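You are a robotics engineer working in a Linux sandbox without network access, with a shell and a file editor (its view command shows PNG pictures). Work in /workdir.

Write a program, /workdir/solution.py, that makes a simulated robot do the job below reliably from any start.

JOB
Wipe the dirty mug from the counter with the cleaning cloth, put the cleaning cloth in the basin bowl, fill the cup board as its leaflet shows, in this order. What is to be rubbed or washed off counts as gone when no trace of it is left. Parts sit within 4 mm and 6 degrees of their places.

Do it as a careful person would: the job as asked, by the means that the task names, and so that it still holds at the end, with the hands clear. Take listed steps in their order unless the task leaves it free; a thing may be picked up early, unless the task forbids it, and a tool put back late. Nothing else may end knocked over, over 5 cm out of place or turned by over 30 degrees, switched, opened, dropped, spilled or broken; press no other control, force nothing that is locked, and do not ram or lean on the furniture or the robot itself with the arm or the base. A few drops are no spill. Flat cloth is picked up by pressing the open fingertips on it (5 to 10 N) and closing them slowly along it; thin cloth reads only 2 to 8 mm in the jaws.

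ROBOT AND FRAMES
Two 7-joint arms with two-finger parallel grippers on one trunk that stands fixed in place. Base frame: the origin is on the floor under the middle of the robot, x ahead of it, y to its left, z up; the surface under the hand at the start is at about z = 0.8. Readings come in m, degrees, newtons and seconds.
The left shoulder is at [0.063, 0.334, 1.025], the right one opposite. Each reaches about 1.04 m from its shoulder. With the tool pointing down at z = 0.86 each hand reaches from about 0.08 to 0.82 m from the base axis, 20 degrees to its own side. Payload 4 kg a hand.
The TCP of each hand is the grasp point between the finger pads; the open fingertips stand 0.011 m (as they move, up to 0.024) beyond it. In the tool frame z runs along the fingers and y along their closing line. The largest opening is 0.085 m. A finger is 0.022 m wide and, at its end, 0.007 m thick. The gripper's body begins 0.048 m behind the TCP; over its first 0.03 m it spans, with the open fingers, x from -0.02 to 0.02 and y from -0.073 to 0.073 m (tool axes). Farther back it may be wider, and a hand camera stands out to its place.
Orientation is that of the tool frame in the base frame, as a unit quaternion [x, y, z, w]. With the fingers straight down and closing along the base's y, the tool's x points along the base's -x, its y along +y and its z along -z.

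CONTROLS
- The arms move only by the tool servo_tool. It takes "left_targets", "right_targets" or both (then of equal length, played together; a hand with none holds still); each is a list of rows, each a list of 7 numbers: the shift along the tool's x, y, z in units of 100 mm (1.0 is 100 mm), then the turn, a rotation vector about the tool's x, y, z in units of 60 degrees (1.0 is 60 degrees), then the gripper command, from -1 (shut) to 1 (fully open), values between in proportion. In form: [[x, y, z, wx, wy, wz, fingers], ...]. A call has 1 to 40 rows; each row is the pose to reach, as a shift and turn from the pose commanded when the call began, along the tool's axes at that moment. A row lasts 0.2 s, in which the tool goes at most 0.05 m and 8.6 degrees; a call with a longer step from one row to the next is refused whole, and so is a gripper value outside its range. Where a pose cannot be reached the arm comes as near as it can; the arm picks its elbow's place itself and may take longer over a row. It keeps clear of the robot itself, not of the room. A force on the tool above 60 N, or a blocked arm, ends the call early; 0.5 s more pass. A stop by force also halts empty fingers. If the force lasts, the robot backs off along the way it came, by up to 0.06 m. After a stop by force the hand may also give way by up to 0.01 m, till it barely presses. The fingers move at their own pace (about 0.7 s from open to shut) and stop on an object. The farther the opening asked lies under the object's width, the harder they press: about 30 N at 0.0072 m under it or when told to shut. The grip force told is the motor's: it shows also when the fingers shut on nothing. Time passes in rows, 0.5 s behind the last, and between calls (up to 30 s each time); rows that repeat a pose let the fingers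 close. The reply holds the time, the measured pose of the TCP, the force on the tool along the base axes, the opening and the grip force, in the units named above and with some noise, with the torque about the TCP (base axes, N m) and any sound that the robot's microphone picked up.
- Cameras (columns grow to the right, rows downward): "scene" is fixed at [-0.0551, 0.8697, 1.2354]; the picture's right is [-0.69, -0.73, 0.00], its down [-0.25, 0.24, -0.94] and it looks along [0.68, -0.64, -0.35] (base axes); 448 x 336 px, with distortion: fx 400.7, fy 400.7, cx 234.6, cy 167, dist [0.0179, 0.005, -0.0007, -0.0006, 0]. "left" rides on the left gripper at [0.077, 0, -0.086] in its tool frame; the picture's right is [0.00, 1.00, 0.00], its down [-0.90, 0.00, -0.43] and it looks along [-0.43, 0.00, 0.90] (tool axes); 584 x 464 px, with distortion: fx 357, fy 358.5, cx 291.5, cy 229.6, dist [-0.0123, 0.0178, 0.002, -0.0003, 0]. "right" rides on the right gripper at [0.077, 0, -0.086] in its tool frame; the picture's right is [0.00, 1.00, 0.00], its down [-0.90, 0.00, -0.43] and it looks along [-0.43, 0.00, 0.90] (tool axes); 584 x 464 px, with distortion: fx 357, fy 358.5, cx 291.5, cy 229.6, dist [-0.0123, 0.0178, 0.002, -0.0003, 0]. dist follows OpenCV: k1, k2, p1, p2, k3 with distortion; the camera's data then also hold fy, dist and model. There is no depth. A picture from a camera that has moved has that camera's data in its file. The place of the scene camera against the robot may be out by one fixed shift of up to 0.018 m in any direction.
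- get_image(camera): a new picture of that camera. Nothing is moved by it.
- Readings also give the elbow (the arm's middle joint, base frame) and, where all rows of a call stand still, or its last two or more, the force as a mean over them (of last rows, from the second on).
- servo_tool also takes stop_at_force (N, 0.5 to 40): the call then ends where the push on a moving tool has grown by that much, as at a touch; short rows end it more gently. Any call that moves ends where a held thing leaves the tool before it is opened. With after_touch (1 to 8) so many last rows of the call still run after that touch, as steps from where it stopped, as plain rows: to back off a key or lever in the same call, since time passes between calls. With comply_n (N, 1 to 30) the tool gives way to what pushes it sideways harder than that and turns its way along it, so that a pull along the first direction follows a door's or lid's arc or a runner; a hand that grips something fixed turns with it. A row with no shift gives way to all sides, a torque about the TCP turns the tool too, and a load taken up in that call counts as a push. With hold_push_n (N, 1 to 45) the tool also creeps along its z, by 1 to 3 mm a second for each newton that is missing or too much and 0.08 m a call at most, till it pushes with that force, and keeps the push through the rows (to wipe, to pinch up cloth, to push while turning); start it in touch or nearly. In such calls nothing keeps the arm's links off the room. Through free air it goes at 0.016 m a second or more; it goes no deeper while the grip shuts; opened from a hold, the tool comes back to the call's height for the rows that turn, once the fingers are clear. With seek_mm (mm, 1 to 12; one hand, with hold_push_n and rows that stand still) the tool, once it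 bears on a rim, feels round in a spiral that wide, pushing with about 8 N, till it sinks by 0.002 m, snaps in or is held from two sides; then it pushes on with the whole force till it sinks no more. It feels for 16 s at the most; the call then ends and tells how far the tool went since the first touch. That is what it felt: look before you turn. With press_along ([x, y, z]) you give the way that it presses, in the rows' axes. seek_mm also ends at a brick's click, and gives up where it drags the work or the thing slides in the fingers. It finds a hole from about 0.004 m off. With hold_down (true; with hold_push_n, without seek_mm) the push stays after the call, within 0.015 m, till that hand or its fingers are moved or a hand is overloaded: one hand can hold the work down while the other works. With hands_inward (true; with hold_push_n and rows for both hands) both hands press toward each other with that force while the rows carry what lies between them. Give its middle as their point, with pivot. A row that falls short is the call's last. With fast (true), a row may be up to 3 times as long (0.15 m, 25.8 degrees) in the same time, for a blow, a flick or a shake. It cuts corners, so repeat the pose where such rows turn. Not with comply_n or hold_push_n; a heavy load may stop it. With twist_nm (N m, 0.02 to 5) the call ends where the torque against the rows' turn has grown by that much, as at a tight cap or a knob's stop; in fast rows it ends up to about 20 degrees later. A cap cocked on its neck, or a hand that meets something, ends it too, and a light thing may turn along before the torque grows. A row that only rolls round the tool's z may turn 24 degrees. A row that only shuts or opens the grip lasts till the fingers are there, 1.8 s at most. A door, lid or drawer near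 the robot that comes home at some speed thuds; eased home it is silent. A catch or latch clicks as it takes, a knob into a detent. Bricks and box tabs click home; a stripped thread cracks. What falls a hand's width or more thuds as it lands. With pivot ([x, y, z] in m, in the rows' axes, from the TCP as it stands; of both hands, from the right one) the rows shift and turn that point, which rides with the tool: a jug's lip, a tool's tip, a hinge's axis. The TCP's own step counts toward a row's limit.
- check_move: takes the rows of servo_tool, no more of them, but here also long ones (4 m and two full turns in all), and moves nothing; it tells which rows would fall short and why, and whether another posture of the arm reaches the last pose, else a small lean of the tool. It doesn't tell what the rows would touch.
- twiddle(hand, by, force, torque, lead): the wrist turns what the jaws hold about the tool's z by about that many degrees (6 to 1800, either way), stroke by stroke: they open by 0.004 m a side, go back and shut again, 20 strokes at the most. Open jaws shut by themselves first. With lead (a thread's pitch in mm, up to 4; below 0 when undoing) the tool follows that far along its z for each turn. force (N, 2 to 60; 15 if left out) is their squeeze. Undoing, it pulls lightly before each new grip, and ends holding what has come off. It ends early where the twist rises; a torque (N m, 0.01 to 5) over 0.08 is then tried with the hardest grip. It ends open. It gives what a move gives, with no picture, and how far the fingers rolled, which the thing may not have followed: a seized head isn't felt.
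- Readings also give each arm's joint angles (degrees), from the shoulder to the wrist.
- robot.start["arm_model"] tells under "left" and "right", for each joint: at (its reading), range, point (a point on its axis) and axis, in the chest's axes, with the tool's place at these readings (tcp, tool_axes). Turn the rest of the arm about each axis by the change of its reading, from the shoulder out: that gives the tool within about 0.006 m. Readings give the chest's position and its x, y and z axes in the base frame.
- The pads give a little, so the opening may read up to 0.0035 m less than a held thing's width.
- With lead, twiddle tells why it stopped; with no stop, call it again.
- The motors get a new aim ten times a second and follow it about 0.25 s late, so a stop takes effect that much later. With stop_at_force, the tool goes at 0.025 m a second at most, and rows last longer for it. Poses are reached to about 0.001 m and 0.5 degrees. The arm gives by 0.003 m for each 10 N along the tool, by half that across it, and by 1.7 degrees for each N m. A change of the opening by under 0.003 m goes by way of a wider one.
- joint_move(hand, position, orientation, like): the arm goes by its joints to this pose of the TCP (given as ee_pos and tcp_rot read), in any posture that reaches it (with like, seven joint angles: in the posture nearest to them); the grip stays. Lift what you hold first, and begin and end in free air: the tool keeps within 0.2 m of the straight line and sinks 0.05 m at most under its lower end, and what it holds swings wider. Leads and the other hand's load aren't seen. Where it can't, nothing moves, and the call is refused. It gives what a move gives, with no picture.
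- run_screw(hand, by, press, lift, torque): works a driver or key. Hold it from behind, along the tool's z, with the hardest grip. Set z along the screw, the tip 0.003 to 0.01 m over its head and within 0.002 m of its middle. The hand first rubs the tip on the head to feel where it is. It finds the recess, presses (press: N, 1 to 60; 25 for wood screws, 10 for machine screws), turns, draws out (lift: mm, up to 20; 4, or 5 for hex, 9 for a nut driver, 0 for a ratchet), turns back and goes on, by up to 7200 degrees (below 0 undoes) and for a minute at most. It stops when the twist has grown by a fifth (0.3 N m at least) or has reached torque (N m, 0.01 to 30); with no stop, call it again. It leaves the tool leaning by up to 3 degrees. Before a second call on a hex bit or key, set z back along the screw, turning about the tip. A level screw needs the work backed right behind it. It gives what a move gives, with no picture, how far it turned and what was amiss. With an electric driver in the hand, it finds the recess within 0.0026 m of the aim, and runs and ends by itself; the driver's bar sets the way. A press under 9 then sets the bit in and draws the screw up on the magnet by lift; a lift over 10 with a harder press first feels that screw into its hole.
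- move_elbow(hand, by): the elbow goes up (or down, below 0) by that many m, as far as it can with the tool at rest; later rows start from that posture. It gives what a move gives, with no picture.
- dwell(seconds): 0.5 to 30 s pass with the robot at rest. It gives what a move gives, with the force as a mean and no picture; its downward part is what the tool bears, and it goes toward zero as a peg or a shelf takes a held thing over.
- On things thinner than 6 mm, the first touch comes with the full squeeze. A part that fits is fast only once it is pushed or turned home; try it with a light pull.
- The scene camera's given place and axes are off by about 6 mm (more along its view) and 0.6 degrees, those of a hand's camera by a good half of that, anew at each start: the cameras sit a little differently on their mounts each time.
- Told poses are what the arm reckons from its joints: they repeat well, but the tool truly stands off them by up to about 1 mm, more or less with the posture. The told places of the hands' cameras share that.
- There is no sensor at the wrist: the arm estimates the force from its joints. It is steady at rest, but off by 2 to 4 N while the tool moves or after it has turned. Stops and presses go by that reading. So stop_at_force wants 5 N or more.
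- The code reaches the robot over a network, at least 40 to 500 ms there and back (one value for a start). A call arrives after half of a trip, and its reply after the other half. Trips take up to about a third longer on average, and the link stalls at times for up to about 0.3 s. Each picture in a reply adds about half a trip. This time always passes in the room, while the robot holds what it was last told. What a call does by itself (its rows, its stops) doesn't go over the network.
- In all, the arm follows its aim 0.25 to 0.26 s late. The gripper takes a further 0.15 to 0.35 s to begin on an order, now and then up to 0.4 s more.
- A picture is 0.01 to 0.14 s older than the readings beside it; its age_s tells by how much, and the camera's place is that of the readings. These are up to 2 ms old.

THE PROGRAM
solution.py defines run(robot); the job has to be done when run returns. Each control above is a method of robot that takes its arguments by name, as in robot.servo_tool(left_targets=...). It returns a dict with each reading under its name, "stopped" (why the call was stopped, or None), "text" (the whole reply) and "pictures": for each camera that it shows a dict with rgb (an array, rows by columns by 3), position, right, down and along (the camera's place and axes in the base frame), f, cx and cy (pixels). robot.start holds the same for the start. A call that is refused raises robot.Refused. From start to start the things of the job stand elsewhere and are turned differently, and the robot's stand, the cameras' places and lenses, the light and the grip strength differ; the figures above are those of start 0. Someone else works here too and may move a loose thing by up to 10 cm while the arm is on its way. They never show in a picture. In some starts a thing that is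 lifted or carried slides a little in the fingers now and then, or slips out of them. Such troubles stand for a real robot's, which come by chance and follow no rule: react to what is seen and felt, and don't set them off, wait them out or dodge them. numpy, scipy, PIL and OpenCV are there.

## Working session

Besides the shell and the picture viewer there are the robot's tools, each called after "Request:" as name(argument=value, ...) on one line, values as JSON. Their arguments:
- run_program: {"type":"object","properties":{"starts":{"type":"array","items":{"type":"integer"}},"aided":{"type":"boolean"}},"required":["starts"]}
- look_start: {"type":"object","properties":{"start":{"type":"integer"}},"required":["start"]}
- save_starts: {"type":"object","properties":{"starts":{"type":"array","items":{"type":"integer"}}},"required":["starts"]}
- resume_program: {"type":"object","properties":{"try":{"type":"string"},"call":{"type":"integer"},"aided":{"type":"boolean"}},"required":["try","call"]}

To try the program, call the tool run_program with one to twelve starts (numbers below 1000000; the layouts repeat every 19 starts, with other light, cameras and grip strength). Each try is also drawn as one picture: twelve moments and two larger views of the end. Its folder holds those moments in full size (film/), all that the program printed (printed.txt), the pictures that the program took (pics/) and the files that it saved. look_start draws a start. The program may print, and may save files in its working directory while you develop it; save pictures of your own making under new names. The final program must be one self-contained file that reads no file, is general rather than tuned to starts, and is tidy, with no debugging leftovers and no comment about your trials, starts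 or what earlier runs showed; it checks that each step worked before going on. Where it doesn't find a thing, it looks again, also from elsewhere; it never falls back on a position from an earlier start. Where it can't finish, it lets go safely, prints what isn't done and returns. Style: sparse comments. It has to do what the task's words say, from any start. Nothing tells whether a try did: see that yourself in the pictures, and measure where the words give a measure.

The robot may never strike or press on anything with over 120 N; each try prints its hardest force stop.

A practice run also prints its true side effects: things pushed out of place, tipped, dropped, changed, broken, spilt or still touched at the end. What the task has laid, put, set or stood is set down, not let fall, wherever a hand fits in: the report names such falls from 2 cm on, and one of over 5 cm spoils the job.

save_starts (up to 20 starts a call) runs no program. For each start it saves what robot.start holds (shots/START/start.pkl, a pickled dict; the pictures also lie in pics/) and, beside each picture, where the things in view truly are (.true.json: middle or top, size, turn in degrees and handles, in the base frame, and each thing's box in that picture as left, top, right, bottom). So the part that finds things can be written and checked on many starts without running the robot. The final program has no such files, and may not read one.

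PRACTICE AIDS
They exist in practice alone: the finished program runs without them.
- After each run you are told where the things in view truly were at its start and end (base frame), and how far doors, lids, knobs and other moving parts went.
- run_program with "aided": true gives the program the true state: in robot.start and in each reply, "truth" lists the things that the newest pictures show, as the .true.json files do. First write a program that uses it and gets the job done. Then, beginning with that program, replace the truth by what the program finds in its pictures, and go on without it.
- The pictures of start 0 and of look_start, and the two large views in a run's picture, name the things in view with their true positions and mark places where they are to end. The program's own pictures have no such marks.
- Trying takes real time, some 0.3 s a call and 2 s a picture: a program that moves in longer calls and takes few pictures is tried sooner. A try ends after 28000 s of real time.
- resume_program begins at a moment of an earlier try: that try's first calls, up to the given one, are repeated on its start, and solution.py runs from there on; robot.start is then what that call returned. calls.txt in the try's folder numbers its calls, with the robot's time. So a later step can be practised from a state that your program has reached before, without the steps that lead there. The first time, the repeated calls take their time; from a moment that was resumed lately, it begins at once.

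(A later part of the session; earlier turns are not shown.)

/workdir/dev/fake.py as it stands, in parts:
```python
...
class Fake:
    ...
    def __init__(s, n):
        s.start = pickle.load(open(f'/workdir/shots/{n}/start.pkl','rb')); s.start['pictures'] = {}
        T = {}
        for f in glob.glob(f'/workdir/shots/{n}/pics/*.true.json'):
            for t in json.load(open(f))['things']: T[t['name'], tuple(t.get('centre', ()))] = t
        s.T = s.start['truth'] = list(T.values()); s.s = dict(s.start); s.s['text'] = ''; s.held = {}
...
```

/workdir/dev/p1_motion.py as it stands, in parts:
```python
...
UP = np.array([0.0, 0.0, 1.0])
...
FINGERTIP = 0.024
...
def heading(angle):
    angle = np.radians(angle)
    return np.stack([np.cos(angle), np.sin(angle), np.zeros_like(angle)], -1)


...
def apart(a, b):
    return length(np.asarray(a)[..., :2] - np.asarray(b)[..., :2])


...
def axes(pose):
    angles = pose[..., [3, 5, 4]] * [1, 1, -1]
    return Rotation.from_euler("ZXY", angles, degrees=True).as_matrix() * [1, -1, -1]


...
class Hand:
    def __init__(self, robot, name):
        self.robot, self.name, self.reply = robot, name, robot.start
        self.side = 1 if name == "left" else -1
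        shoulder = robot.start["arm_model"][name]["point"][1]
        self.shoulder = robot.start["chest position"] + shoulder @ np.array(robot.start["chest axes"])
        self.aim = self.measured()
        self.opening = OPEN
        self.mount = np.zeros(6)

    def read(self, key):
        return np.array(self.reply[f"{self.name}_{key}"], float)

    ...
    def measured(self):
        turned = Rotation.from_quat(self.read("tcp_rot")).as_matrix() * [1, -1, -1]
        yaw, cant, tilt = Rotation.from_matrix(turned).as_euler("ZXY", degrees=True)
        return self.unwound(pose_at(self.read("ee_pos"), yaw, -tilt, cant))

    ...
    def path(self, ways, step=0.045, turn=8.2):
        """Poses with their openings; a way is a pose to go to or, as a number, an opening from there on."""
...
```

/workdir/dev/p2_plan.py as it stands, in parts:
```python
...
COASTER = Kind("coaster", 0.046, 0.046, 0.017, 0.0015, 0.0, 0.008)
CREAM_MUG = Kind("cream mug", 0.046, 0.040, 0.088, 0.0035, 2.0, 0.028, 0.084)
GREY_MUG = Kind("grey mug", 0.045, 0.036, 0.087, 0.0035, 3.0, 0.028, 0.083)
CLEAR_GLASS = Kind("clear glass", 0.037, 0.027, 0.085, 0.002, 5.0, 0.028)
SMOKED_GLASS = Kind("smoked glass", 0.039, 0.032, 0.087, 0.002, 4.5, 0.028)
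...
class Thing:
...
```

```bash
cd /workdir && python3 - <<'E'
import pickle
log=pickle.load(open('runs/009_start3/log.pkl','rb'))
for i,(n,kw,r) in enumerate(log):
    if i>112 and i<122 and n!='get_image': print(i,n,r['left_ee_pos'],r['left_joint angles'],r['left_elbow'],r['right_ee_pos'],[x for x in r['text'].split('\n') if not x.startswith(('t:','left_','right_','chest'))])
E
for s in 1 3 4 9 13 14 6 7; do echo "== $s"; grep -E "^(DOWN|    held|    pinched|    before)" runs/009_start$s/printed.txt | grep -v "pinched\|before" | awk '{printf "%s | ", $0} /DOWN/{print ""}' | sed -E 's/ +/ /g' | cut -c1-100 ; done | head -50
```

```text
113 servo_tool [0.448, -0.0254, 0.9563] [175.8, -48.4, 93.6, 108.7, 77.7, 67.8, -79.4] [0.37, 0.341, 1.309] [0.3796, -0.5199, 1.08] ['left hand out of reach, approached as far as the arm can: row 1 (row 1: joint 1 at its end (1 is at the shoulder); short by 0.014 m and 1.0 degrees)', "left joints allow a turn about the tool's z of: [250.0, -90.0]"]
115 servo_tool [0.588, 0.3427, 0.9266] [120.5, -71.4, 79.3, 103.4, 71.5, 68.3, -12.1] [0.27, 0.6668, 1.1649] [0.3796, -0.52, 1.08] ["left joints allow a turn about the tool's z of: [190.0, -250.0]"]
116 servo_tool [0.6614, 0.5343, 0.911] [118.6, -79.9, 79.4, 68.0, 66.3, 82.3, 29.8] [0.2671, 0.6879, 1.1048] [0.3796, -0.5199, 1.0801] ["left joints allow a turn about the tool's z of: [140.0, -250.0]"]
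117 servo_tool [0.6618, 0.5351, 0.8974] [118.4, -81.5, 79.1, 68.9, 68.0, 81.8, 29.4] [0.2659, 0.6899, 1.0931] [0.3797, -0.5199, 1.08] ["left joints allow a turn about the tool's z of: [140.0, -260.0]"]
118 servo_tool [0.6618, 0.5351, 0.8974] [118.4, -81.5, 79.1, 68.9, 68.0, 81.8, 29.4] [0.2659, 0.6899, 1.0931] [0.3796, -0.5199, 1.08] ["left joints allow a turn about the tool's z of: [140.0, -260.0]"]
119 servo_tool [0.6616, 0.5343, 0.9482] [119.6, -77.0, 77.5, 64.8, 64.9, 85.7, 29.9] [0.2708, 0.6798, 1.126] [0.3797, -0.5199, 1.08] ["left joints allow a turn about the tool's z of: [140.0, -250.0]"]
120 servo_tool [0.5962, 0.4905, 0.9687] [119.7, -45.7, 104.3, 92.2, 56.9, 64.3, -41.4] [0.2189, 0.5809, 1.323] [0.3796, -0.5201, 1.0801] ["left joints allow a turn about the tool's z of: [220.0, -170.0]"]
== 1
 held coaster [0.837 0.314 0.8455] -8.0 tilt 5 | DOWN [ 0.0013 0.0007 -0.0003 0.1571 0.1481 0.0464] 
 held coaster [0.823 0.446 0.8435] -7.0 tilt 8 | DOWN [-0.0012 0.0006 0.0033 0.2838 -0.2974 0.1218] 
 held coaster [0.705 0.304 0.8505] -5.0 tilt 1 | DOWN [ 0. 0. -0.006 0. 0. 0. ] | 
 held coaster [0.694 0.437 0.8515] -11.0 tilt 0 | DOWN [ 0. 0. -0.006 0. 0. 0. ] | 
 held cream mug [0.829 0.4509 0.848 ] -84.0 tilt 4 | DOWN [-0.0003 -0.0003 0.0034 -0.3193 0.3564 0.0
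 held grey mug [0.84 0.3158 0.9285] -81.0 tilt 3 | DOWN [ 0.0004 0.014 0.0083 1.585 0.1155 -1.0154] 
 held smoked glass [ 0.467 -0.004 0.8495] 10.0 tilt 0 | DOWN [-0.0019 0.0008 -0.0004 0.4529 -0.0782 
 held smoked glass [0.703 0.299 0.8465] 16.0 tilt 1 | DOWN [-0.0011 -0.0039 -0.0009 -0.719 0.0145 -0
 held clear glass [ 0.465 -0.006 0.8495] 95.0 tilt 1 | DOWN [-0.0006 -0.0012 0.0005 -0.0805 -0.1088 
 held clear glass [0.694 0.439 0.8485] 94.0 tilt 1 | DOWN [-0.0001 0.0021 -0.0018 0.34 0.0532 0.2574
== 3
 held coaster [0.645 0.369 0.8505] 5.0 tilt 0 | DOWN [-0.0004 -0.0007 -0.0045 -0.0464 0.2552 0.0238]
 held coaster [0.641 0.506 0.8495] 6.0 tilt 1 | DOWN [-0.0006 -0.0001 0.0004 0.3574 -0.3415 0.0385] 
 held coaster [0.513 0.364 0.8505] 4.0 tilt 1 | DOWN [-0.0013 0.0003 -0. 0.0145 0.1761 0.186 ] | 
 held coaster [0.507 0.5 0.8495] 35.0 tilt 1 | DOWN [ 0.0013 0.0013 0.0026 -0.2377 0.2481 -0.0639] |
 held cream mug [0.5163 0.36 0.847 ] 94.0 tilt 5 | DOWN [-0.0008 -0.0002 0.0034 0.207 -0.1549 -0.357
 held grey mug [0.5037 0.498 0.9065] 89.0 tilt 3 | DOWN [ 0.0009 0.0005 0.0063 -0.4577 -0.0474 -0.23
 held smoked glass [ 0.439 -0.417 0.8005] 35.0 tilt 0 | DOWN [ 0. 0. -0.006 0. 0. 0. ] | 
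 held clear glass [ 0.325 -0.41 0.8005] -85.0 tilt 0 | DOWN [ 0. 0. -0.006 0. 0. 0. ] | 
== 4
 held coaster [0.803 0.211 0.8495] -77.0 tilt 0 | DOWN [0.001 0.0015 0.0026 0.5644 0.4802 0.1301] | 
 held coaster [0.794 0.343 0.8475] 41.0 tilt 0 | DOWN [ 0.0017 -0.0007 -0.001 -0.1847 -0.2024 -0.143
 held coaster [0.666 0.204 0.8485] -6.0 tilt 0 | DOWN [-0.0014 -0.0008 -0.001 -0.0977 -0.1949 -0.259
 held coaster [0.661 0.339 0.8515] -5.0 tilt 0 | DOWN [-0.0006 0.001 -0.0038 0.3258 -0.3249 -0.1124]
 held cream mug [0.7943 0.3389 0.849 ] -85.0 tilt 5 | DOWN [-0.0009 0.0007 0.0016 -0.3227 -0.0923 0.
 held grey mug [0.8 0.207 0.9265] -87.0 tilt 2 | DOWN [-0.001 0.0107 -0.0015 1.8763 0.0012 -0.3823] 
 held smoked glass [ 0.483 -0.128 0.8495] 68.0 tilt 0 | DOWN [-0.0009 0.0004 0.0001 -0.1422 0.0418 0
 held smoked glass [0.667 0.196 0.8495] 73.0 tilt 0 | DOWN [ 0. 0. -0.006 0. 0. 0. ] | 
 held clear glass [ 0.485 -0.126 0.8475] 133.0 tilt 0 | DOWN [ 0. 0.0004 0.0019 0.0689 0.0898 -0.222
 held clear glass [0.662 0.333 0.8445] 140.0 tilt 1 | DOWN [ 0.0033 -0.0028 -0.0001 -0.846 -0.0545 0
== 9
 held coaster [0.787 0.376 0.8505] -3.0 tilt 1 | DOWN [ 0.0005 0.0002 -0.0006 0.1706 0.0915 -0.048 ]
 held coaster [0.784 0.241 0.8515] -3.0 tilt 0 | DOWN [ 0.0007 -0.0004 -0.0023 0.1285 0.0619 -0.3508
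 held coaster [0.653 0.379 0.8505] -6.0 tilt 0 | DOWN [ 0. 0. -0.006 0. 0. 0. ] | 
 held coaster [0.651 0.244 0.8495] -6.0 tilt 1 | DOWN [-0.0011 0.0001 -0.0029 -0.1032 -0.3342 0.2429
 held cream mug [0.7857 0.373 0.847 ] -89.0 tilt 3 | DOWN [-0.0005 0.001 0.002 -0.0435 0.0885 0.1253
 held grey mug [ 0.476 -0.1267 0.8455] -179.0 tilt 4 | DOWN [ 0.0006 0.0005 0.0034 -0.1165 0.1226 0.
 held grey mug [0.784 0.242 0.8455] -90.0 tilt 3 | DOWN [ 0. -0. 0.0026 -0.2093 -0.3558 0.0903] | 
 held smoked glass [ 0.472 -0.127 0.8475] -174.0 tilt 0 | DOWN [-0.0002 -0.0005 0.0023 0.0086 0.2089
 held smoked glass [0.649 0.239 0.8475] -175.0 tilt 0 | DOWN [-0.0005 -0.0026 -0.0016 -0.0582 0.1139
 held clear glass [ 0.471 -0.124 0.8505] -29.0 tilt 1 | DOWN [-0.0008 0.0011 0.0005 -0.0377 -0.2244 
 held clear glass [0.651 0.377 0.8495] -29.0 tilt 0 | DOWN [ 0. 0. -0.006 0. 0. 0. ] | 
== 13
 held coaster [0.835 0.513 0.8475] -12.0 tilt 5 | DOWN [ 0.0002 -0.0002 -0.0001 0.0147 0.3182 -0.124
 held coaster [0.825 0.378 0.8435] 15.0 tilt 6 | DOWN [ 0. -0.0001 0.0039 -0.257 -0.4812 -0.0251] | 
 held coaster [0.707 0.523 0.8505] 178.0 tilt 1 | DOWN [ 0. 0. -0.006 0. 0. 0. ] | 
 held coaster [0.699 0.391 0.8505] 72.0 tilt 1 | DOWN [ 0. 0. -0.006 0. 0. 0. ] | 
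 held cream mug [0.841 0.52 0.848] -90.0 tilt 4 | DOWN [-0.0011 0.0004 0.0085 0.0406 0.3619 0.1239] 
 held grey mug [0.8347 0.385 0.9285] -89.0 tilt 3 | DOWN [ 0.0004 -0.0012 0.0029 0.2378 -0.3078 0.01
```

```bash
cd /workdir
cat > dev/data.py <<'E'
import pickle, glob, numpy as np, sys
sys.path.insert(0,'/workdir/dev')
def pics(run):
    log = pickle.load(open(f'/workdir/runs/{run}/log.pkl','rb'))
    out = []
    for i,(n,kw,r) in enumerate(log):
        if n=='get_image':
            out.append(dict(i=i, hand=kw['camera'], tag=r.get('tag'), pic=r['pictures'][kw['camera']], truth=r.get('truth'), reply=r, run=run))
    return out
R9 = [f'009_start{s}' for s in (1,3,4,9,13,14,6,7)]
def tile(ims, cols, out, gamma=1.5, scale=1, labels=None):
    import cv2
    ims = [np.dstack([m]*3) if m.ndim==2 else m for m in ims]
    ims = [(255*(np.clip(m,0,255)/255)**(1/gamma)).astype('uint8') for m in ims]
    if scale!=1: ims=[cv2.resize(m,None,fx=scale,fy=scale,interpolation=cv2.INTER_AREA if scale<1 else cv2.INTER_CUBIC) for m in ims]
    h=max(m.shape[0] for m in ims); w=max(m.shape[1] for m in ims)
    W=np.zeros((h*((len(ims)+cols-1)//cols), w*min(cols,len(ims)),3),'uint8')
    for k,m in enumerate(ims):
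        m=np.ascontiguousarray(m)
        if labels: cv2.putText(m,str(labels[k]),(3,12),cv2.FONT_HERSHEY_SIMPLEX,0.4,(0,255,255),1)
        W[k//cols*h:k//cols*h+m.shape[0], k%cols*w:k%cols*w+m.shape[1]]=m
    cv2.imwrite(out,W[...,::-1])
E
python3 - <<'E'
import sys; sys.path.insert(0,'/workdir/dev')
from data import *
P=pics('009_start13')
S=[p for p in P if p['tag'] in('survey','board')]
tile([p['pic']['rgb'] for p in S],3,'/tmp/a.png',scale=0.8,labels=[p['i'] for p in S])
E
```

```text
(no output)
```

View /tmp/a.png

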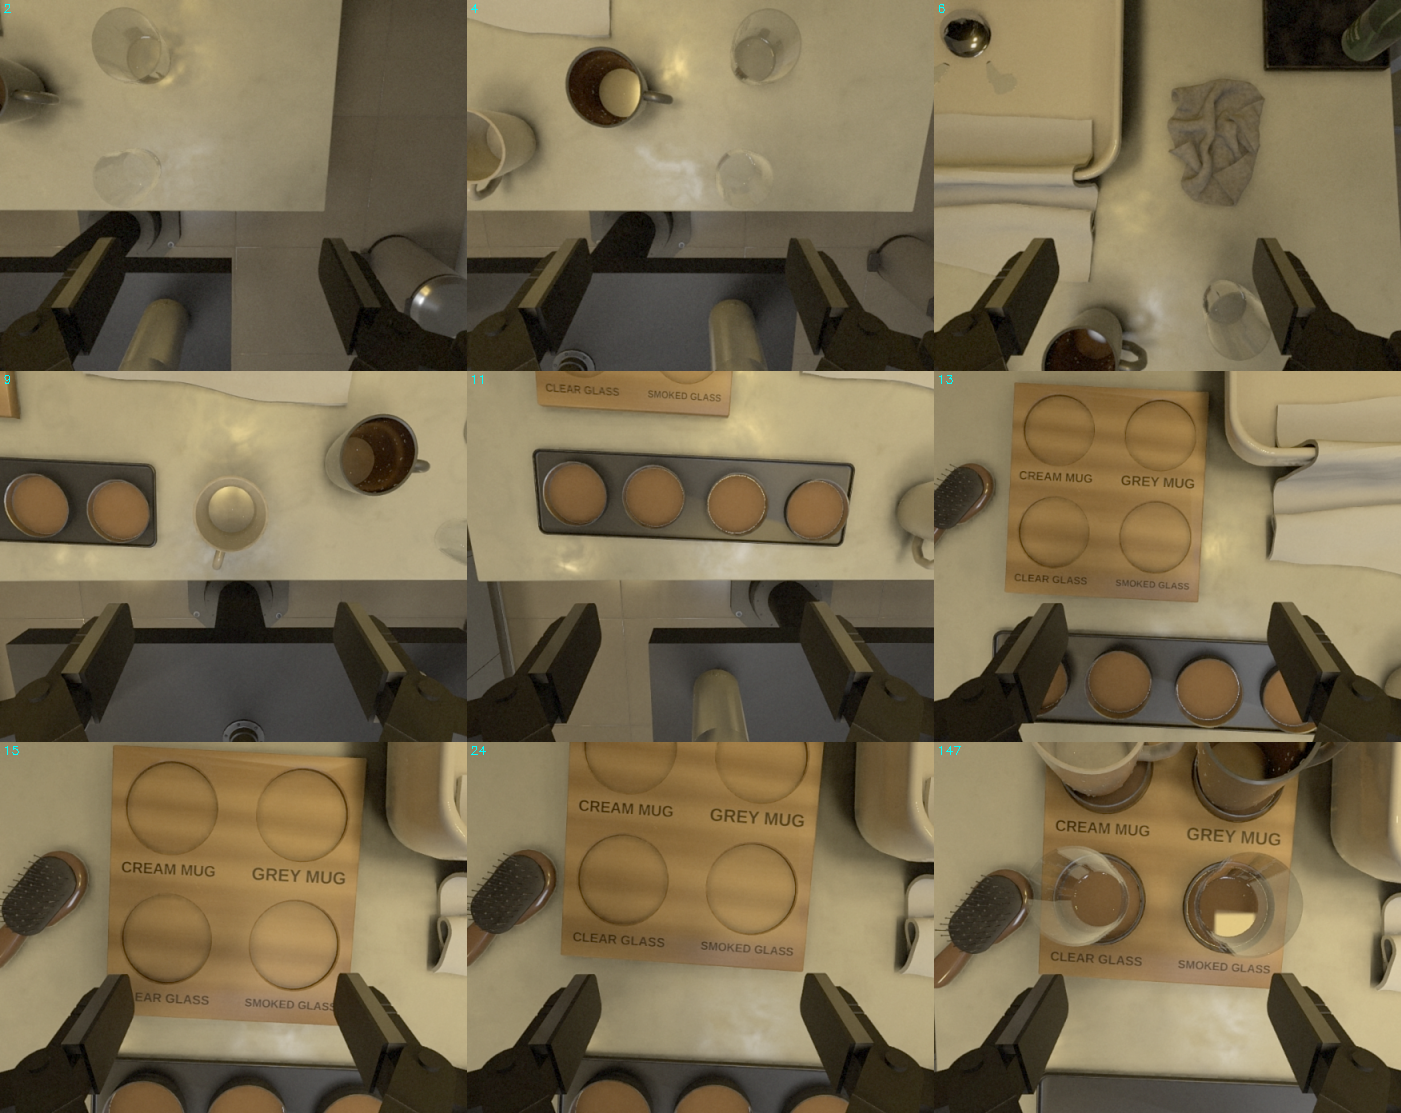

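```bash
cd /workdir && python3 - <<'E'
import sys; sys.path.insert(0,'/workdir/dev')
from data import *
P=pics('009_start13')
S=[p for p in P if p['tag'] not in('survey','board')]
S=S[4:8]+S[12:]
tile([p['pic']['rgb'] for p in S],4,'/tmp/a.png',scale=0.62,labels=[(p['i'],p['tag']) for p in S])
E
grep -A10 "^SHIFT" runs/009_start13/printed.txt | cut -c1-150
```

```text
SHIFT [-0.004   0.0214  0.    ]
#16 t35.1 l [0.6426, 0.4452, 0.8503] F [-4.8, -1.1, 1.7] gap 0.0563 0.1 q [7, 52, 38, 70, -31, 68, 35] 
#17 t39.2 l [0.6432, 0.4447, 0.8386] F [1.1, 0.8, 1.8] gap 0.0563 0.3 q [6, 53, 37, 70, -32, 67, 35] ["stopped in row 17 (left hand): the force on the
FELT [ 0.0001 -0.0002 -0.0024 -0.2077 -0.1145 -0.0032]
#18 t40.2 l [0.6432, 0.4448, 0.8408] F [1.0, 1.2, -0.3] gap 0.0563 0.1 q [7, 53, 37, 70, -32, 67, 35] 
#19 t41.9 l [0.6436, 0.4446, 0.8422] F [1.4, 0.8, 2.0] gap 0.0304 0.0 q [6, 53, 37, 70, -32, 67, 35] 
#20 t43.8 l [0.6398, 0.4659, 0.8422] F [1.6, -3.5, 3.1] gap 0.0304 0.0 q [4, 53, 37, 70, -31, 67, 37] 
#21 t45.6 l [0.6399, 0.4656, 0.8419] F [0.8, -1.0, -1.1] gap 0.0563 0.1 q [4, 53, 37, 70, -31, 67, 37] 
#22 t46.5 l [0.6388, 0.4664, 0.8808] F [2.3, 1.5, -1.5] gap 0.0563 0.1 q [4, 50, 38, 68, -29, 72, 35] 
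#23 t48.3 l [0.6392, 0.4421, 1.0119] F [2.8, 1.0, -2.0] gap 0.0851 0.0 q [12, 28, 40, 86, -32, 54, 36] 
#24 pic left
```

View /tmp/a.png

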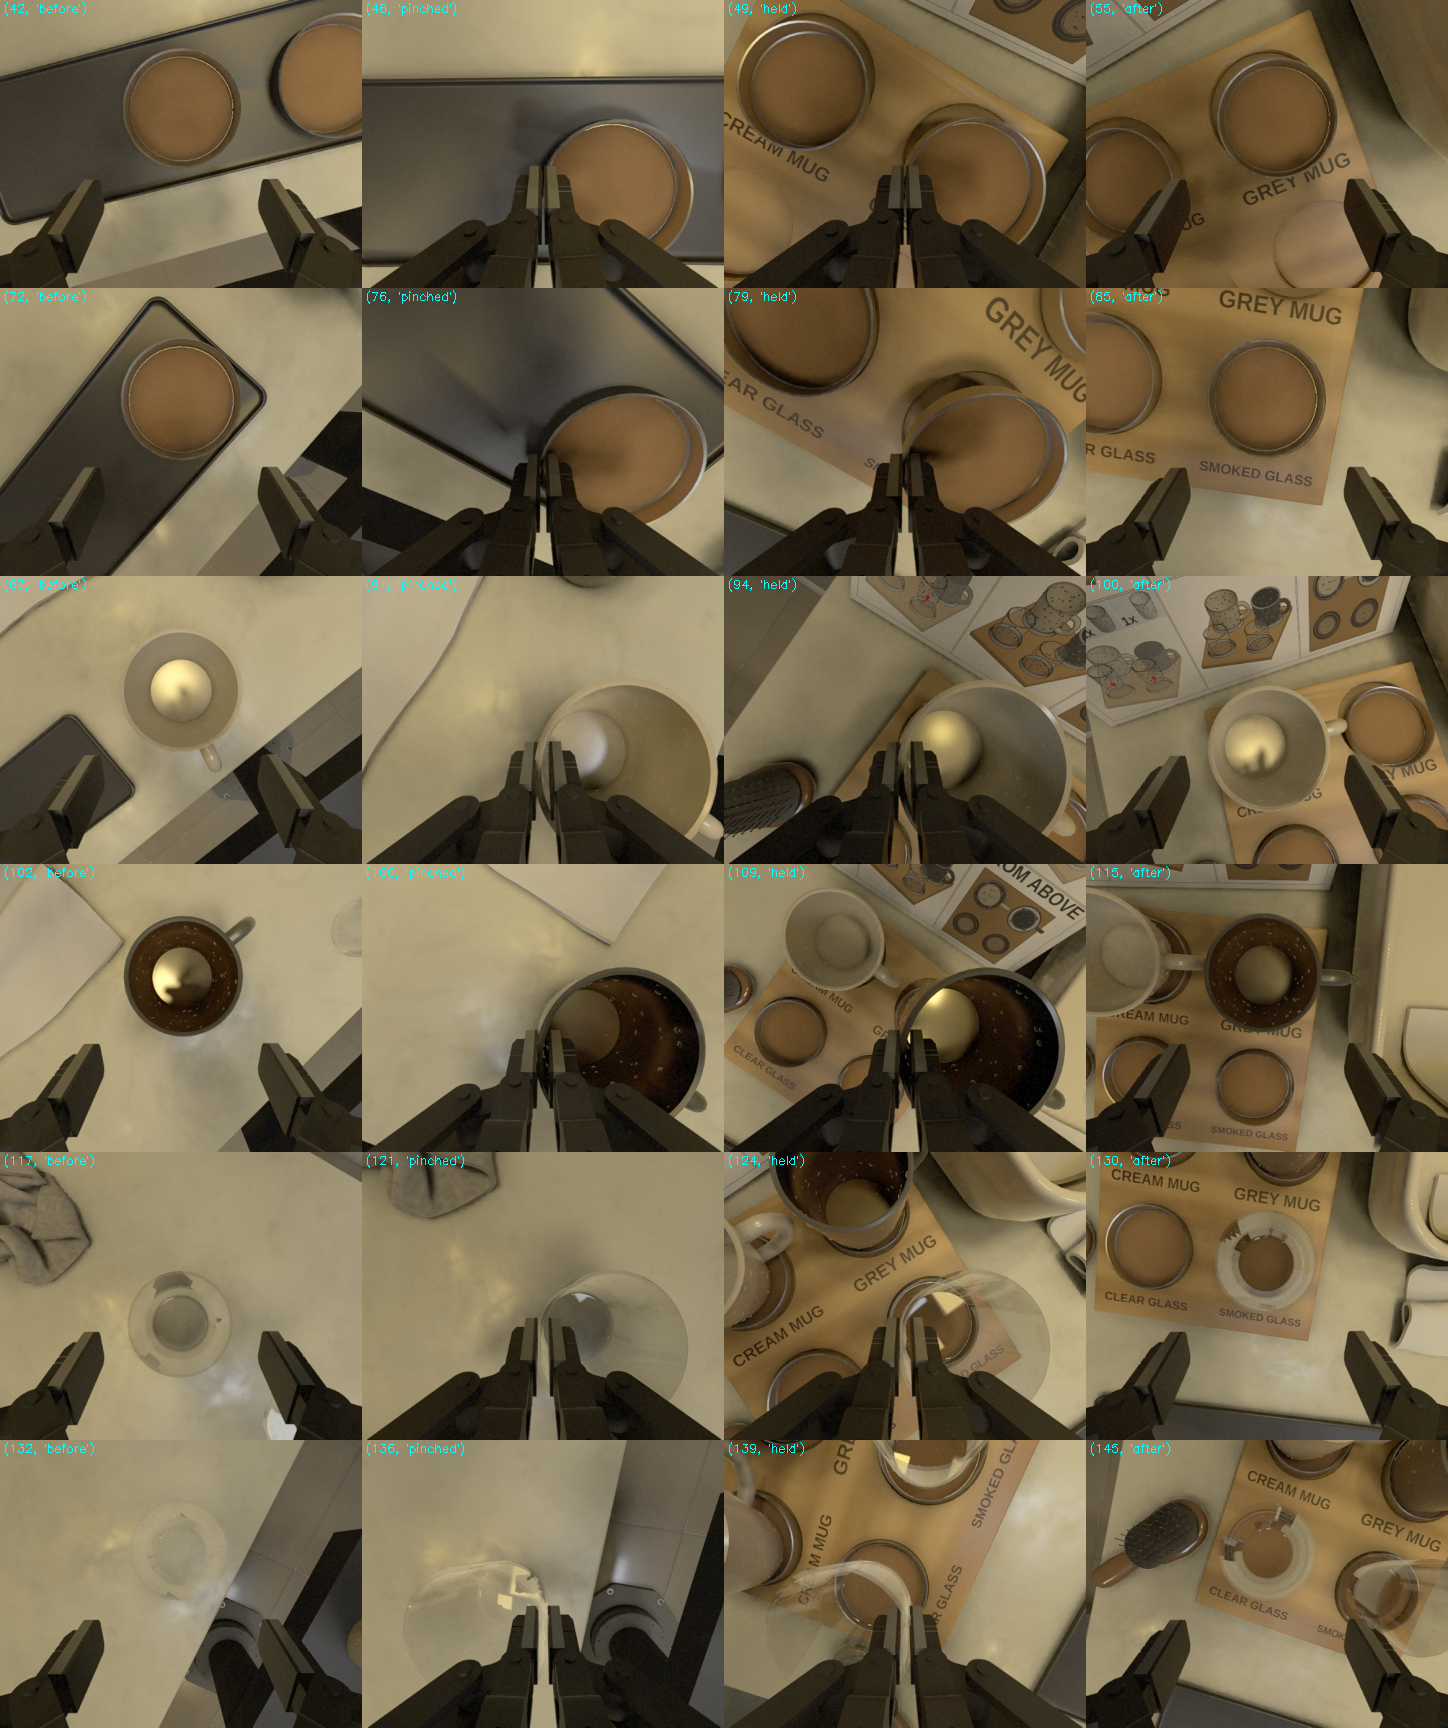

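```bash
cd /workdir && sed -n '/^def run/,$p' runs/008_start16/solution.py | head -90; cut -c1-190 runs/008_start16/printed.txt | sed -n 1,32p
```

```text
def run(robot):
    var = None
    for k in range(12):
        try: os.mkdir(f'/tmp/var/{k}'); var = k; break
        except FileExistsError: pass
        except Exception as e: print(e); var = int(robot.start['pictures']['scene']['rgb'].sum()) % 8; break
    print('VARIANT', var); t0 = time.time()
    b = Bot(robot)
    u = rz(107)@V(1,0,0)
    c = V(0.352,-0.321,0.8)-u*0.019
    cl = V(0.785,-0.382,0.8)
    Z = V(0,0,1)
    R = tool(0, 20)
    Rl = tool(107-180, 65)
    hp = c+u*0.073+V(0,0,0.052)
    b.jgo('right', (0.6,-0.45,1.1), R, [10,20,0,80,0,60,0])
    b.jgo('left', V(0.42,0.0,1.12), tool(-60,15), [45,10,0,90,0,60,0])
    Rt = tool(107-180, 25); top = campose(c+Z*0.087, 0.135, Rt)
    Ro = tool(107-180, 50); obl = campose(c+Z*0.07, 0.17, Ro)
    b.both(b.line('left', [(top+Z*0.05,Rt,None),(top,Rt,None),(top,Rt,None)]), b.line('right', [(cl+V(-0.03,0,0.15),R,None),(cl+Z*0.07,R,None)]))
    b.shot('left')
    b.go('left', obl, Ro, hold=1); b.shot('left')
    print('wall', time.time()-t0)
    def hold(): return b.line('left', [(hp-Rl[:,2]*0.04+Z*0.06, Rl, 0.04), (hp-Rl[:,2]*0.04, Rl, 0.04), (hp, Rl, 0.04), (hp, Rl, 0.04), (hp, Rl, 0)], step=0.03)
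    gz = 0.045 if var == 4 else 0.032
    b.both(hold(), b.line('right', [(cl+Z*gz,R,None),(None,None,None),(None,None,0)], step=0.01))
    over = c+Z*0.24
    R0 = tool(0)
    b.play('right', b.line('right', [(cl+V(-0.06,0,0.25),R,None),(over,R0,None)], step=0.045))
    def sweep(z, off, a0, a1, stepdeg=8.4, tilt=0, sync=True):
        n = int(np.ceil(abs(a1-a0)/stepdeg)); out = []
        for a in np.linspace(a0, a1, n+1):
            d = rz(a)@V(1,0,0)
            Rr = rz(a)@ry(-tilt)@(R0 if sync else rz(-a)@R0)
            out.append((c+Z*z+d*off, Rr, None))
        return out
    def do(ways, turn=8.5, **kw): b.play('right', b.line('right', ways, step=0.012, turn=turn), **kw)
    for rnd in range(2):
        b.go('right', c+Z*0.12, R0, step=0.03)
        if var in (0, 4):
            do([(c+Z*0.062, R0, None)])
            do(sweep(0.062,0,0,150,22), turn=23)
            for k in range(1+rnd):
                do(sweep(0.062,0,150,0,22), turn=23); do(sweep(0.062,0,0,-150,22), turn=23); b.shot('left')
                do(sweep(0.062,0,-150,0,22), turn=23); do(sweep(0.062,0,0,150,22), turn=23)
            do(sweep(0.062,0,150,0,22), turn=23)
        elif var == 1:
            r = (0.012, 0.018)[rnd]
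            do([(c+Z*0.075, R0, None)]); do(sweep(0.075,r,0,360,20,sync=False)); b.shot('left'); do(sweep(0.075,r,0,450,20,sync=False))
        elif var == 2:
            r = (0.012, 0.018)[rnd]
            do([(c+Z*0.07, R0, None)]); do(sweep(0.07,r,0,150)); b.shot('left'); do(sweep(0.07,r,150,0)); do(sweep(0.07,r,0,-150)); do(sweep(0.07,-r,-150,0))
        elif var == 3:
            r, tl = ((0.010, 15), (0.014, 20))[rnd]
            do([(c+Z*0.07, R0, None)]); do(sweep(0.07,r,0,360,20,tl,sync=False)); b.shot('left'); do(sweep(0.07,r,0,450,20,tl,sync=False))
        elif var == 5:
            g = (0.035, 0.048)[rnd]
            do([(c+Z*0.062, R0, None)]); do([(c+Z*0.075, R0, None), (None,None,g)])
            do(sweep(0.075,0,0,150,22), turn=23); b.shot('left')
            do(sweep(0.075,0,150,0,22), turn=23); do(sweep(0.075,0,0,-150,22), turn=23); do(sweep(0.075,0,-150,0,22), turn=23)
            do([(c+Z*0.07, R0, None), (None,None,0)])
        elif var == 6:
            r = (0.02, 0.024)[rnd]
            do([(c+Z*0.062, R0, None)]); do([(c+Z*0.08, R0, None)]); do(sweep(0.08,r,0,360,20,sync=False)); b.shot('left'); do(sweep(0.08,r,0,450,20,sync=False))
        elif var == 7:
            do([(c+Z*0.062, R0, None)])
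            if rnd: do(sweep(0.062,0,0,90,22), turn=23); do(sweep(0.062,0,90,0,22), turn=23)
        b.play('right', b.line('right', [(c+Z*0.085,R0,None),(c+Z*0.25,R0,None),(V(0.5,-0.55,1.08),R0,None)], step=0.04))
        b.play('left', b.line('left', [(None,None,0.05),(hp-Rl[:,2]*0.03+Z*0.06,Rl,0.085),(obl,Ro,None),(obl,Ro,None)])); b.shot('left')
        b.go('left', top, Rt, hold=1); b.shot('left'); brief(b.truth,'mug')
        print('wall', time.time()-t0)
        if rnd == 0: b.both(hold(), b.line('right', [(over,R0,None)], step=0.02))
    print(' '*1800, 'VARIANT', var)
VARIANT 6
t9.6 r [0.5994, -0.4503, 1.0999] F [-1.0, -0.2, 4.9] T [-0.97, 0.71, 0.39] gap 0.0853 0.1 q [-8.5, 18.9, 10.7, 77.3, -10.7, 65.3, 20.7]  joint 
t16.9 l [0.4198, -0.0003, 1.1201] F [-2.2, 2.5, -0.6] T [-0.31, -0.42, -0.12] gap 0.0853 0.0 q [28.7, 14.5, -14.0, 78.4, -1.3, 73.6, 18.6]  joint 
t20.1 l [0.3482, -0.3082, 0.912] F [-2.3, 3.1, -0.8] T [-0.55, -0.22, -0.1] gap 0.0853 0.1 q [56.2, 44.4, -14.9, 72.4, 10.8, 39.6, 1.3]   
t20.1 r [0.7849, -0.3818, 0.87] F [-0.7, -1.0, 5.5] T [-0.71, 0.8, 0.33] gap 0.0853 0.1 q [-1.2, 51.9, 8.6, 61.5, -11.9, 47.3, 11.8]   
t22.7 l [0.3419, -0.2873, 0.9105] F [-2.7, 2.9, -0.3] T [-0.3, -0.32, 0.07] gap 0.0853 0.1 q [52.3, 38.2, -13.3, 105.0, 12.5, -11.5, 0.8]  off 0.0002 
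wall 39.38043427467346
t27.5 l [0.3359, -0.2695, 0.8519] F [-1.1, 4.0, 0.9] T [0.03, 0.11, -0.17] gap 0.0124 25.0 q [46.4, 52.9, -18.4, 118.1, 9.0, -51.7, 14.3]   
t27.5 r [0.7858, -0.3828, 0.8355] F [-1.2, -0.8, 11.2] T [-1.02, 0.91, 0.28] gap 0.0189 6.6 q [-1.1, 54.3, 8.2, 63.3, -11.9, 42.9, 12.4]   
t32.1 r [0.3587, -0.3393, 1.0397] F [-1.1, 0.3, 5.2] T [-0.94, 0.44, 0.28] gap 0.0132 23.2 q [5.4, -0.2, 7.4, 108.1, 0.0, 72.2, 2.2]  off 0.0012 
t33.9 r [0.358, -0.3394, 0.92] F [-0.6, -0.9, 6.3] T [-0.71, 0.44, 0.45] gap 0.0132 22.2 q [4.4, 8.8, 7.3, 123.4, -1.5, 47.9, 4.0]  off 0.0005 
t35.9 r [0.3589, -0.3397, 0.8636] F [-2.7, 0.4, 11.5] T [-0.85, 0.1, 0.53] gap 0.0132 21.4 q [5.8, 15.9, 9.6, 128.8, -4.6, 35.5, 7.4]  off 0.0022 
t37.1 r [0.3589, -0.3393, 0.8798] F [-0.9, 0.2, 5.4] T [-0.86, 0.45, 0.37] gap 0.0132 22.6 q [6.3, 13.8, 9.9, 127.3, -3.7, 39.3, 6.4]  off 0.0014 
t42.0 r [0.3769, -0.3398, 0.8802] F [-3.4, -3.0, 7.8] T [-0.63, 0.61, 0.33] gap 0.0132 22.4 q [6.2, 15.9, 9.9, 124.0, -4.0, 40.8, 6.6]  off 0.0009 
t48.2 r [0.3615, -0.321, 0.8812] F [2.9, -5.2, 4.6] T [-1.0, 0.47, 0.41] gap 0.0132 22.6 q [9.5, 13.6, 9.4, 127.1, -3.2, 39.2, 2.3]  off 0.0045 
t52.4 r [0.4998, -0.5493, 1.0808] F [1.0, 0.5, 8.1] T [-0.99, 0.7, 0.27] gap 0.0132 22.7 q [-14.6, 25.3, 20.3, 68.4, -8.5, 87.7, 33.6]  off 0.0011 
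t55.3 l [0.3417, -0.2875, 0.9101] F [-2.5, 3.5, -0.4] T [-0.38, -0.32, 0.07] gap 0.0853 0.0 q [50.0, 38.8, -16.6, 105.3, 4.8, -12.2, 9.5]  off 0.0004 
t57.8 l [0.3482, -0.3087, 0.9119] F [-2.4, 3.5, -2.2] T [-0.64, -0.12, 0.13] gap 0.0853 0.0 q [59.3, 43.8, -8.7, 72.6, 3.8, 39.1, 6.3]  off 0.0006 
    {'name': 'mug', 'centre': [0.357, -0.32, 0.844], 'size': [0.128, 0.09, 0.087], 'yaw': 112.0, 'tilt': 0, 'foot_top_z': [0.8, 0.887]}
    {'name': 'mug', 'centre': [0.48, -0.046, 0.844], 'size': [0.13, 0.092, 0.088], 'yaw': -97.0, 'tilt': 0, 'foot_top_z': [0.8, 0.888]}
wall 519.0988674163818
t63.0 l [0.3362, -0.2697, 0.8517] F [-2.4, 2.5, -0.1] T [-0.15, -0.26, 0.16] gap 0.0124 25.1 q [45.0, 53.5, -20.4, 118.1, 8.3, -51.9, 16.5]   
t63.0 r [0.3572, -0.3389, 1.0409] F [0.2, -1.6, 5.7] T [-0.6, 0.69, 0.28] gap 0.0132 22.0 q [7.2, -0.5, 9.2, 108.1, 0.1, 72.4, 2.0]   
t64.7 r [0.3568, -0.3385, 0.9208] F [-0.6, -2.0, 7.5] T [-0.54, 0.5, 0.4] gap 0.0132 22.2 q [6.1, 8.5, 9.1, 123.6, -1.8, 48.0, 4.2]  off 0.0013 
t66.6 r [0.3585, -0.3383, 0.8647] F [1.3, 2.0, 12.1] T [-1.08, 0.54, 0.41] gap 0.0132 21.8 q [7.4, 15.8, 11.1, 128.7, -4.9, 36.0, 7.5]  off 0.0030 
t68.6 r [0.3576, -0.3388, 0.8796] F [-0.5, 1.1, 7.3] T [-1.06, 0.53, 0.48] gap 0.0132 22.5 q [7.5, 13.7, 11.3, 127.5, -4.2, 39.2, 6.9]  off 0.0005 
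t73.7 r [0.3799, -0.3397, 0.8797] F [-2.6, -1.1, 6.8] T [-0.88, 0.78, 0.45] gap 0.0132 22.5 q [7.3, 16.3, 11.3, 123.5, -4.7, 41.0, 7.3]  off 0.0018 
t79.9 r [0.3613, -0.3185, 0.8809] F [5.1, -8.2, 8.3] T [-0.7, 0.6, 0.45] gap 0.0132 21.9 q [11.3, 13.6, 10.8, 127.2, -3.7, 39.1, 2.0]  off 0.0051 
t83.4 r [0.5006, -0.5503, 1.0801] F [-1.0, 0.1, 6.1] T [-0.99, 0.59, 0.42] gap 0.0132 22.0 q [-12.4, 25.9, 24.4, 68.3, -10.4, 88.0, 35.1]  off 0.0007 
t86.3 l [0.3422, -0.287, 0.9108] F [-1.6, 2.1, -0.4] T [-0.22, -0.11, 0.05] gap 0.0848 0.1 q [49.6, 38.8, -17.5, 105.1, -0.1, -11.5, 14.7]  off 0.0007 
t88.8 l [0.3478, -0.3083, 0.9111] F [-3.4, 3.4, -1.0] T [-0.35, -0.48, 0.13] gap 0.0848 0.1 q [61.4, 43.5, -4.7, 72.9, -1.1, 38.9, 9.6]  off 0.0005 
    {'name': 'mug', 'centre': [0.358, -0.317, 0.844], 'size': [0.128, 0.09, 0.087], 'yaw': 114.0, 'tilt': 0, 'foot_top_z': [0.8, 0.887]}
```

```bash
cd /workdir && cat > dev/p3_vision.py <<'E'


class View:
    """A hand camera's picture, to be read at points of the room."""

    def __init__(self, hand):
        hand.reply = hand.robot.get_image(camera=hand.name)
        self.hand, self.picture = hand, hand.reply["pictures"][hand.name]
        rgb = np.asarray(self.picture["rgb"], np.float32)
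        clear = np.ones(rgb.shape[:2], np.float32)
        pose, half = hand.measured(), hand.gap / 2
        tip = FINGERTIP - 7 * half ** 2
        for side in (1, -1):
            for part in ([(half - 0.005, tip + 0.003), (half + 0.014, tip + 0.003), (half - 0.006, tip - 0.06),
                          (half + 0.036, tip - 0.06)],
                         [(half + 0.03, tip - 0.04), (0.08, -0.06), (0.01, -0.06), (half, tip - 0.04)]):
                corners = np.array([[x, side * y, z] for y, z in part for x in (-0.016, 0.016)])
                outline = cv2.convexHull(self.project(pose[:3] + corners @ axes(pose).T).astype(np.int32))
                cv2.fillConvexPoly(clear, outline, 0)
        self.image = np.dstack([rgb, clear])

    def project(self, points):
        picture, mount = self.picture, self.hand.mount
        frame = Rotation.from_rotvec(mount[3:]).as_matrix() @ [picture[key] for key in ("right", "down", "along")]
        local = (points - picture["position"]) @ frame.T - mount[:3]
        x, y = np.moveaxis(local[..., :2] / np.maximum(local[..., 2:], 0.01), -1, 0)
        k1, k2, p1, p2, k3 = picture["dist"]
        square = np.minimum(x * x + y * y, 1.5)
        stretch = 1 + square * (k1 + square * (k2 + square * k3)) + 2 * (p1 * y + p2 * x)
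        return np.stack([picture["f"] * (x * stretch + p2 * square) + picture["cx"],
                         picture["fy"] * (y * stretch + p1 * square) + picture["cy"]], -1)

    def sample(self, points):
        """The colours at a two-dimensional array of points, and which of them are in sight."""
        values = cv2.remap(self.image, self.project(points).astype(np.float32), None, cv2.INTER_LINEAR)
        return values[..., :3], values[..., 3] > 0.999


def grid(middle, half, step):
    x, y = (np.arange(-n, n + 1) * step for n in np.round(np.broadcast_to(half, 2) / step))
    return middle + np.stack(np.broadcast_arrays(x[:, None], y, 0.0), -1)


def polar(middle, radii, angles):
    return middle + np.asarray(radii)[:, None] * heading(np.asarray(angles, float))[:, None]


def tones(rgb):
    """Brightness and warmth, on a scale on which the grain is about even."""
    red, green, blue = np.moveaxis(np.log(rgb + 20), -1, 0)
    return np.stack([(red + green + blue) / 3, (red - blue) / 3], -1)


DIRECTIONS = np.arange(0.0, 180.0, 10.0)


def edge_maps(view, points):
    """For each direction, how clearly an edge lies across it, from 0 to 1 and whatever its contrast."""
    rgb, seen = view.sample(points)
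    seen = ndimage.binary_erosion(seen, iterations=5)
    image, spots, energy = tones(rgb), grid(np.zeros(3), 9, 1.0), []
    for angle in DIRECTIONS:
        across, along = spots @ heading(angle), spots @ heading(angle + 90)
        kernel = across * np.exp(-0.5 * (across / 1.1) ** 2 - 0.5 * (along / 4) ** 2)
        energy.append((cv2.filter2D(image, -1, kernel) ** 2).sum(-1))
    energy = np.array(energy)
    crossing = np.array([cv2.GaussianBlur(e, (0, 0), 1.5) for e in np.roll(energy, len(energy) // 2, 0)])
    grain = np.median(energy[::3, seen]) if seen.any() else 1.0
    return seen * energy / (energy + 4 * crossing + 6 * grain + 1e-9), seen


def along_outline(maps, spots, normals, step):
    """The mean of the edge maps along an outline, for each place that it might have."""
    shifts = np.round(spots[:, :2] / step).astype(int)
    reach, (rows, columns) = np.abs(shifts).max(), maps.shape[1:]
    padded = np.pad(maps, ((0, 0), (reach, reach), (reach, reach)))
    layers = np.round(normals * len(maps) / 180).astype(int) % len(maps)
    return sum(padded[k, i:i + rows, j:j + columns] for k, (i, j) in zip(layers, shifts + reach)) / len(spots)


def ring_scores(views, points, radii):
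    step, angles = points[1, 0, 0] - points[0, 0, 0], np.arange(0.0, 360.0, 5.0)
    scores, sight = 0.0, 0.0
    for view in views:
        maps, seen = edge_maps(view, points)
        scores = scores + np.array([along_outline(maps, r * heading(angles), angles, step) for r in radii])
        sight = sight + along_outline(seen[None] * 1.0, np.mean(radii) * heading(angles), angles, step)
    return scores / np.maximum(sight, 0.75)
E
cat > dev/lib.py <<'E'
import sys; sys.path.insert(0,'/workdir/dev')
from data import *
for _f in ('p1_motion','p2_plan','p3_vision'): exec(open(f'/workdir/dev/{_f}.py').read())
np.set_printoptions(precision=4, suppress=True, linewidth=200)
class _R:
    def __init__(s, r): s.r = r
    def get_image(s, camera): return s.r
def view(p, mount=None):
    h = Hand.__new__(Hand); h.robot=_R(p['reply']); h.name=p['hand']; h.side=1 if h.name=='left' else -1
    h.shoulder=np.array([0.063,0.334*h.side,1.025]); h.mount=np.zeros(6) if mount is None else mount
    return View(h)
def conv(t):
    k = {'steel coaster': COASTER, 'clear glass': CLEAR_GLASS, 'smoked glass': SMOKED_GLASS}.get(t['name'])
    if t['name'] == 'mug': k = GREY_MUG if t['size'][1] < 0.091 else CREAM_MUG
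    if k is None: return None
    c = np.array(t['centre'])-UP*k.height/2
    if k.handle: c -= 0.019*heading(t['yaw'])
    th = Thing(k, c, t['yaw']); th.tilt = t['tilt']
    return th
def things(p): return [c for c in map(conv, p['truth']) if c]
def named(p, name):
    for t in p['truth']:
        if t['name']==name: return t
E
cat > /tmp/t1.py <<'E'
exec(open('/workdir/dev/lib.py').read())
import time
ims=[]
P=pics('009_start13')
for p in (P[1],P[22]):
    v=view(p); ims.append(v.image[...,:3]*(0.5+0.5*v.image[...,3:])+30*(1-v.image[...,3:]))
tile(ims,2,'/tmp/b.png')
ims=[]
for run in R9:
    P=[p for p in pics(run) if p['tag']=='survey']
    V=[view(p) for p in P[:4]]
    pts=grid(np.array([0.45,-0.28,0.887]),(0.25,0.42),0.001)
    t0=time.time(); radii=np.array([0.0365,0.0385,0.0445,0.0455])
    S=ring_scores(V,pts,radii); 
    T={t.kind:t for p in P[:4] for t in things(p) if t.kind is not COASTER}
    best=S.max(0); out=[]
    ims.append(best.copy()*300)
    for k in range(6):
        i=np.unravel_index(best.argmax(),best.shape); t=min(T.values(),key=lambda t:apart(t.at,pts[i]))
        out.append(f"{best[i]:.2f} r{radii[S[:,i[0],i[1]].argmax()]} {t.kind.name[:5] if apart(t.at,pts[i])<0.012 else '--'}")
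        best[apart(pts,pts[i])<0.06]=0
    print(run,round(time.time()-t0,1),' | '.join(out))
tile(ims[:4],2,'/tmp/a.png',gamma=1,scale=0.7)
E
python3 /tmp/t1.py
```

```text
Traceback (most recent call last):
  File "/tmp/t1.py", line 6, in <module>
    v=view(p); ims.append(v.image[...,:3]*(0.5+0.5*v.image[...,3:])+30*(1-v.image[...,3:]))
  File "<string>", line 11, in view
  File "<string>", line 11, in __init__
  File "<string>", line 96, in measured
  File "<string>", line 89, in read
KeyError: 'right_tcp_rot'
```

View /tmp/b.png

```text
The path /tmp/b.png does not exist. Please provide a valid path.
```

```bash
cd /workdir && python3 - <<'E'
import re
s=open('dev/p3_vision.py').read()
s=s.replace('''        hand.reply = hand.robot.get_image(camera=hand.name)
        self.hand, self.picture = hand, hand.reply["pictures"][hand.name]
''','''        self.hand, self.picture = hand, hand.robot.get_image(camera=hand.name)["pictures"][hand.name]
''')
open('dev/p3_vision.py','w').write(s)
s=open('dev/data.py').read()
s=s.replace("reply=r, run=run))\n","reply=r, run=run, last=last))\n        elif 'left_ee_pos' in r: last = r\n")
open('dev/data.py','w').write(s)
s=open('dev/lib.py').read()
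s=s.replace("h.name=p['hand'];","h.reply=p['last']; h.name=p['hand'];")
open('dev/lib.py','w').write(s)
import pickle, numpy as np
from scipy.spatial.transform import Rotation as R
for n in range(0,20,2):
    st=pickle.load(open(f'shots/{n}/start.pkl','rb')); o=[]
    for h in('left','right'):
        p=st['pictures'][h]; r=R.from_quat(st[h+'_tcp_rot']).inv()
        o.append((r.apply(np.array(p['position'])-st[h+'_ee_pos']).round(3), r.apply(p['along']).round(2), round(p['f']), p['rgb'].shape[:2]))
    print(n,o)
E
python3 /tmp/t1.py
```

```text
0 [(array([ 0.076, -0.   , -0.085]), array([-0.43,  0.  ,  0.9 ]), 357, (464, 584)), (array([ 0.077,  0.001, -0.087]), array([-0.43,  0.  ,  0.9 ]), 357, (464, 584))]
2 [(array([ 0.077,  0.001, -0.086]), array([-0.43, -0.  ,  0.9 ]), 357, (464, 584)), (array([ 0.077, -0.   , -0.087]), array([-0.43,  0.  ,  0.9 ]), 357, (464, 584))]
4 [(array([ 0.076,  0.   , -0.086]), array([-0.43,  0.  ,  0.9 ]), 357, (464, 584)), (array([ 0.076, -0.   , -0.086]), array([-0.43,  0.  ,  0.9 ]), 357, (464, 584))]
6 [(array([ 0.077, -0.001, -0.085]), array([-0.43, -0.  ,  0.9 ]), 357, (464, 584)), (array([ 0.077,  0.001, -0.087]), array([-0.43, -0.  ,  0.9 ]), 357, (464, 584))]
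8 [(array([ 0.076, -0.   , -0.084]), array([-0.43, -0.  ,  0.9 ]), 357, (464, 584)), (array([ 0.077,  0.   , -0.087]), array([-0.43, -0.  ,  0.9 ]), 357, (464, 584))]
10 [(array([ 0.078,  0.   , -0.085]), array([-0.43, -0.  ,  0.9 ]), 357, (464, 584)), (array([ 0.077, -0.   , -0.087]), array([-0.43, -0.  ,  0.9 ]), 357, (464, 584))]
12 [(array([ 0.076, -0.   , -0.085]), array([-0.43,  0.  ,  0.9 ]), 357, (464, 584)), (array([ 0.077,  0.   , -0.087]), array([-0.43,  0.  ,  0.9 ]), 357, (464, 584))]
14 [(array([ 0.077, -0.001, -0.085]), array([-0.43, -0.  ,  0.9 ]), 357, (464, 584)), (array([ 0.076,  0.   , -0.087]), array([-0.43,  0.  ,  0.9 ]), 357, (464, 584))]
16 [(array([ 0.076, -0.   , -0.085]), array([-0.43,  0.  ,  0.9 ]), 357, (464, 584)), (array([ 0.077,  0.   , -0.087]), array([-0.43,  0.  ,  0.9 ]), 357, (464, 584))]
18 [(array([ 0.078,  0.   , -0.086]), array([-0.43, -0.  ,  0.9 ]), 357, (464, 584)), (array([ 0.076, -0.   , -0.087]), array([-0.43, -0.  ,  0.9 ]), 357, (464, 584))]
009_start1 3.5 0.94 r0.0445 grey  | 0.89 r0.0445 cream | 0.77 r0.0385 smoke | 0.62 r0.0385 clear | 0.50 r0.0365 -- | 0.49 r0.0365 --
009_start3 3.4 0.82 r0.0445 cream | 0.80 r0.0385 smoke | 0.76 r0.0445 grey  | 0.58 r0.0365 -- | 0.54 r0.0455 -- | 0.53 r0.0365 clear
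009_start4 3.4 0.79 r0.0445 grey  | 0.70 r0.0365 -- | 0.68 r0.0365 -- | 0.68 r0.0365 -- | 0.61 r0.0445 cream | 0.53 r0.0365 clear
009_start9 3.3 0.96 r0.0445 grey  | 0.83 r0.0445 cream | 0.80 r0.0365 -- | 0.74 r0.0385 smoke | 0.63 r0.0365 -- | 0.59 r0.0365 clear
009_start13 3.2 0.85 r0.0445 grey  | 0.84 r0.0445 cream | 0.74 r0.0385 smoke | 0.58 r0.0365 -- | 0.57 r0.0365 clear | 0.56 r0.0455 --
009_start14 2.9 0.72 r0.0455 cream | 0.71 r0.0445 grey  | 0.59 r0.0385 -- | 0.54 r0.0385 smoke | 0.53 r0.0385 clear | 0.49 r0.0385 --
009_start6 2.9 0.94 r0.0385 -- | 0.94 r0.0445 grey  | 0.89 r0.0455 cream | 0.63 r0.0365 clear | 0.63 r0.0385 smoke | 0.60 r0.0365 --
009_start7 3.3 1.01 r0.0365 -- | 0.92 r0.0445 grey  | 0.87 r0.0445 cream | 0.65 r0.0385 clear | 0.65 r0.0385 smoke | 0.64 r0.0365 --
```

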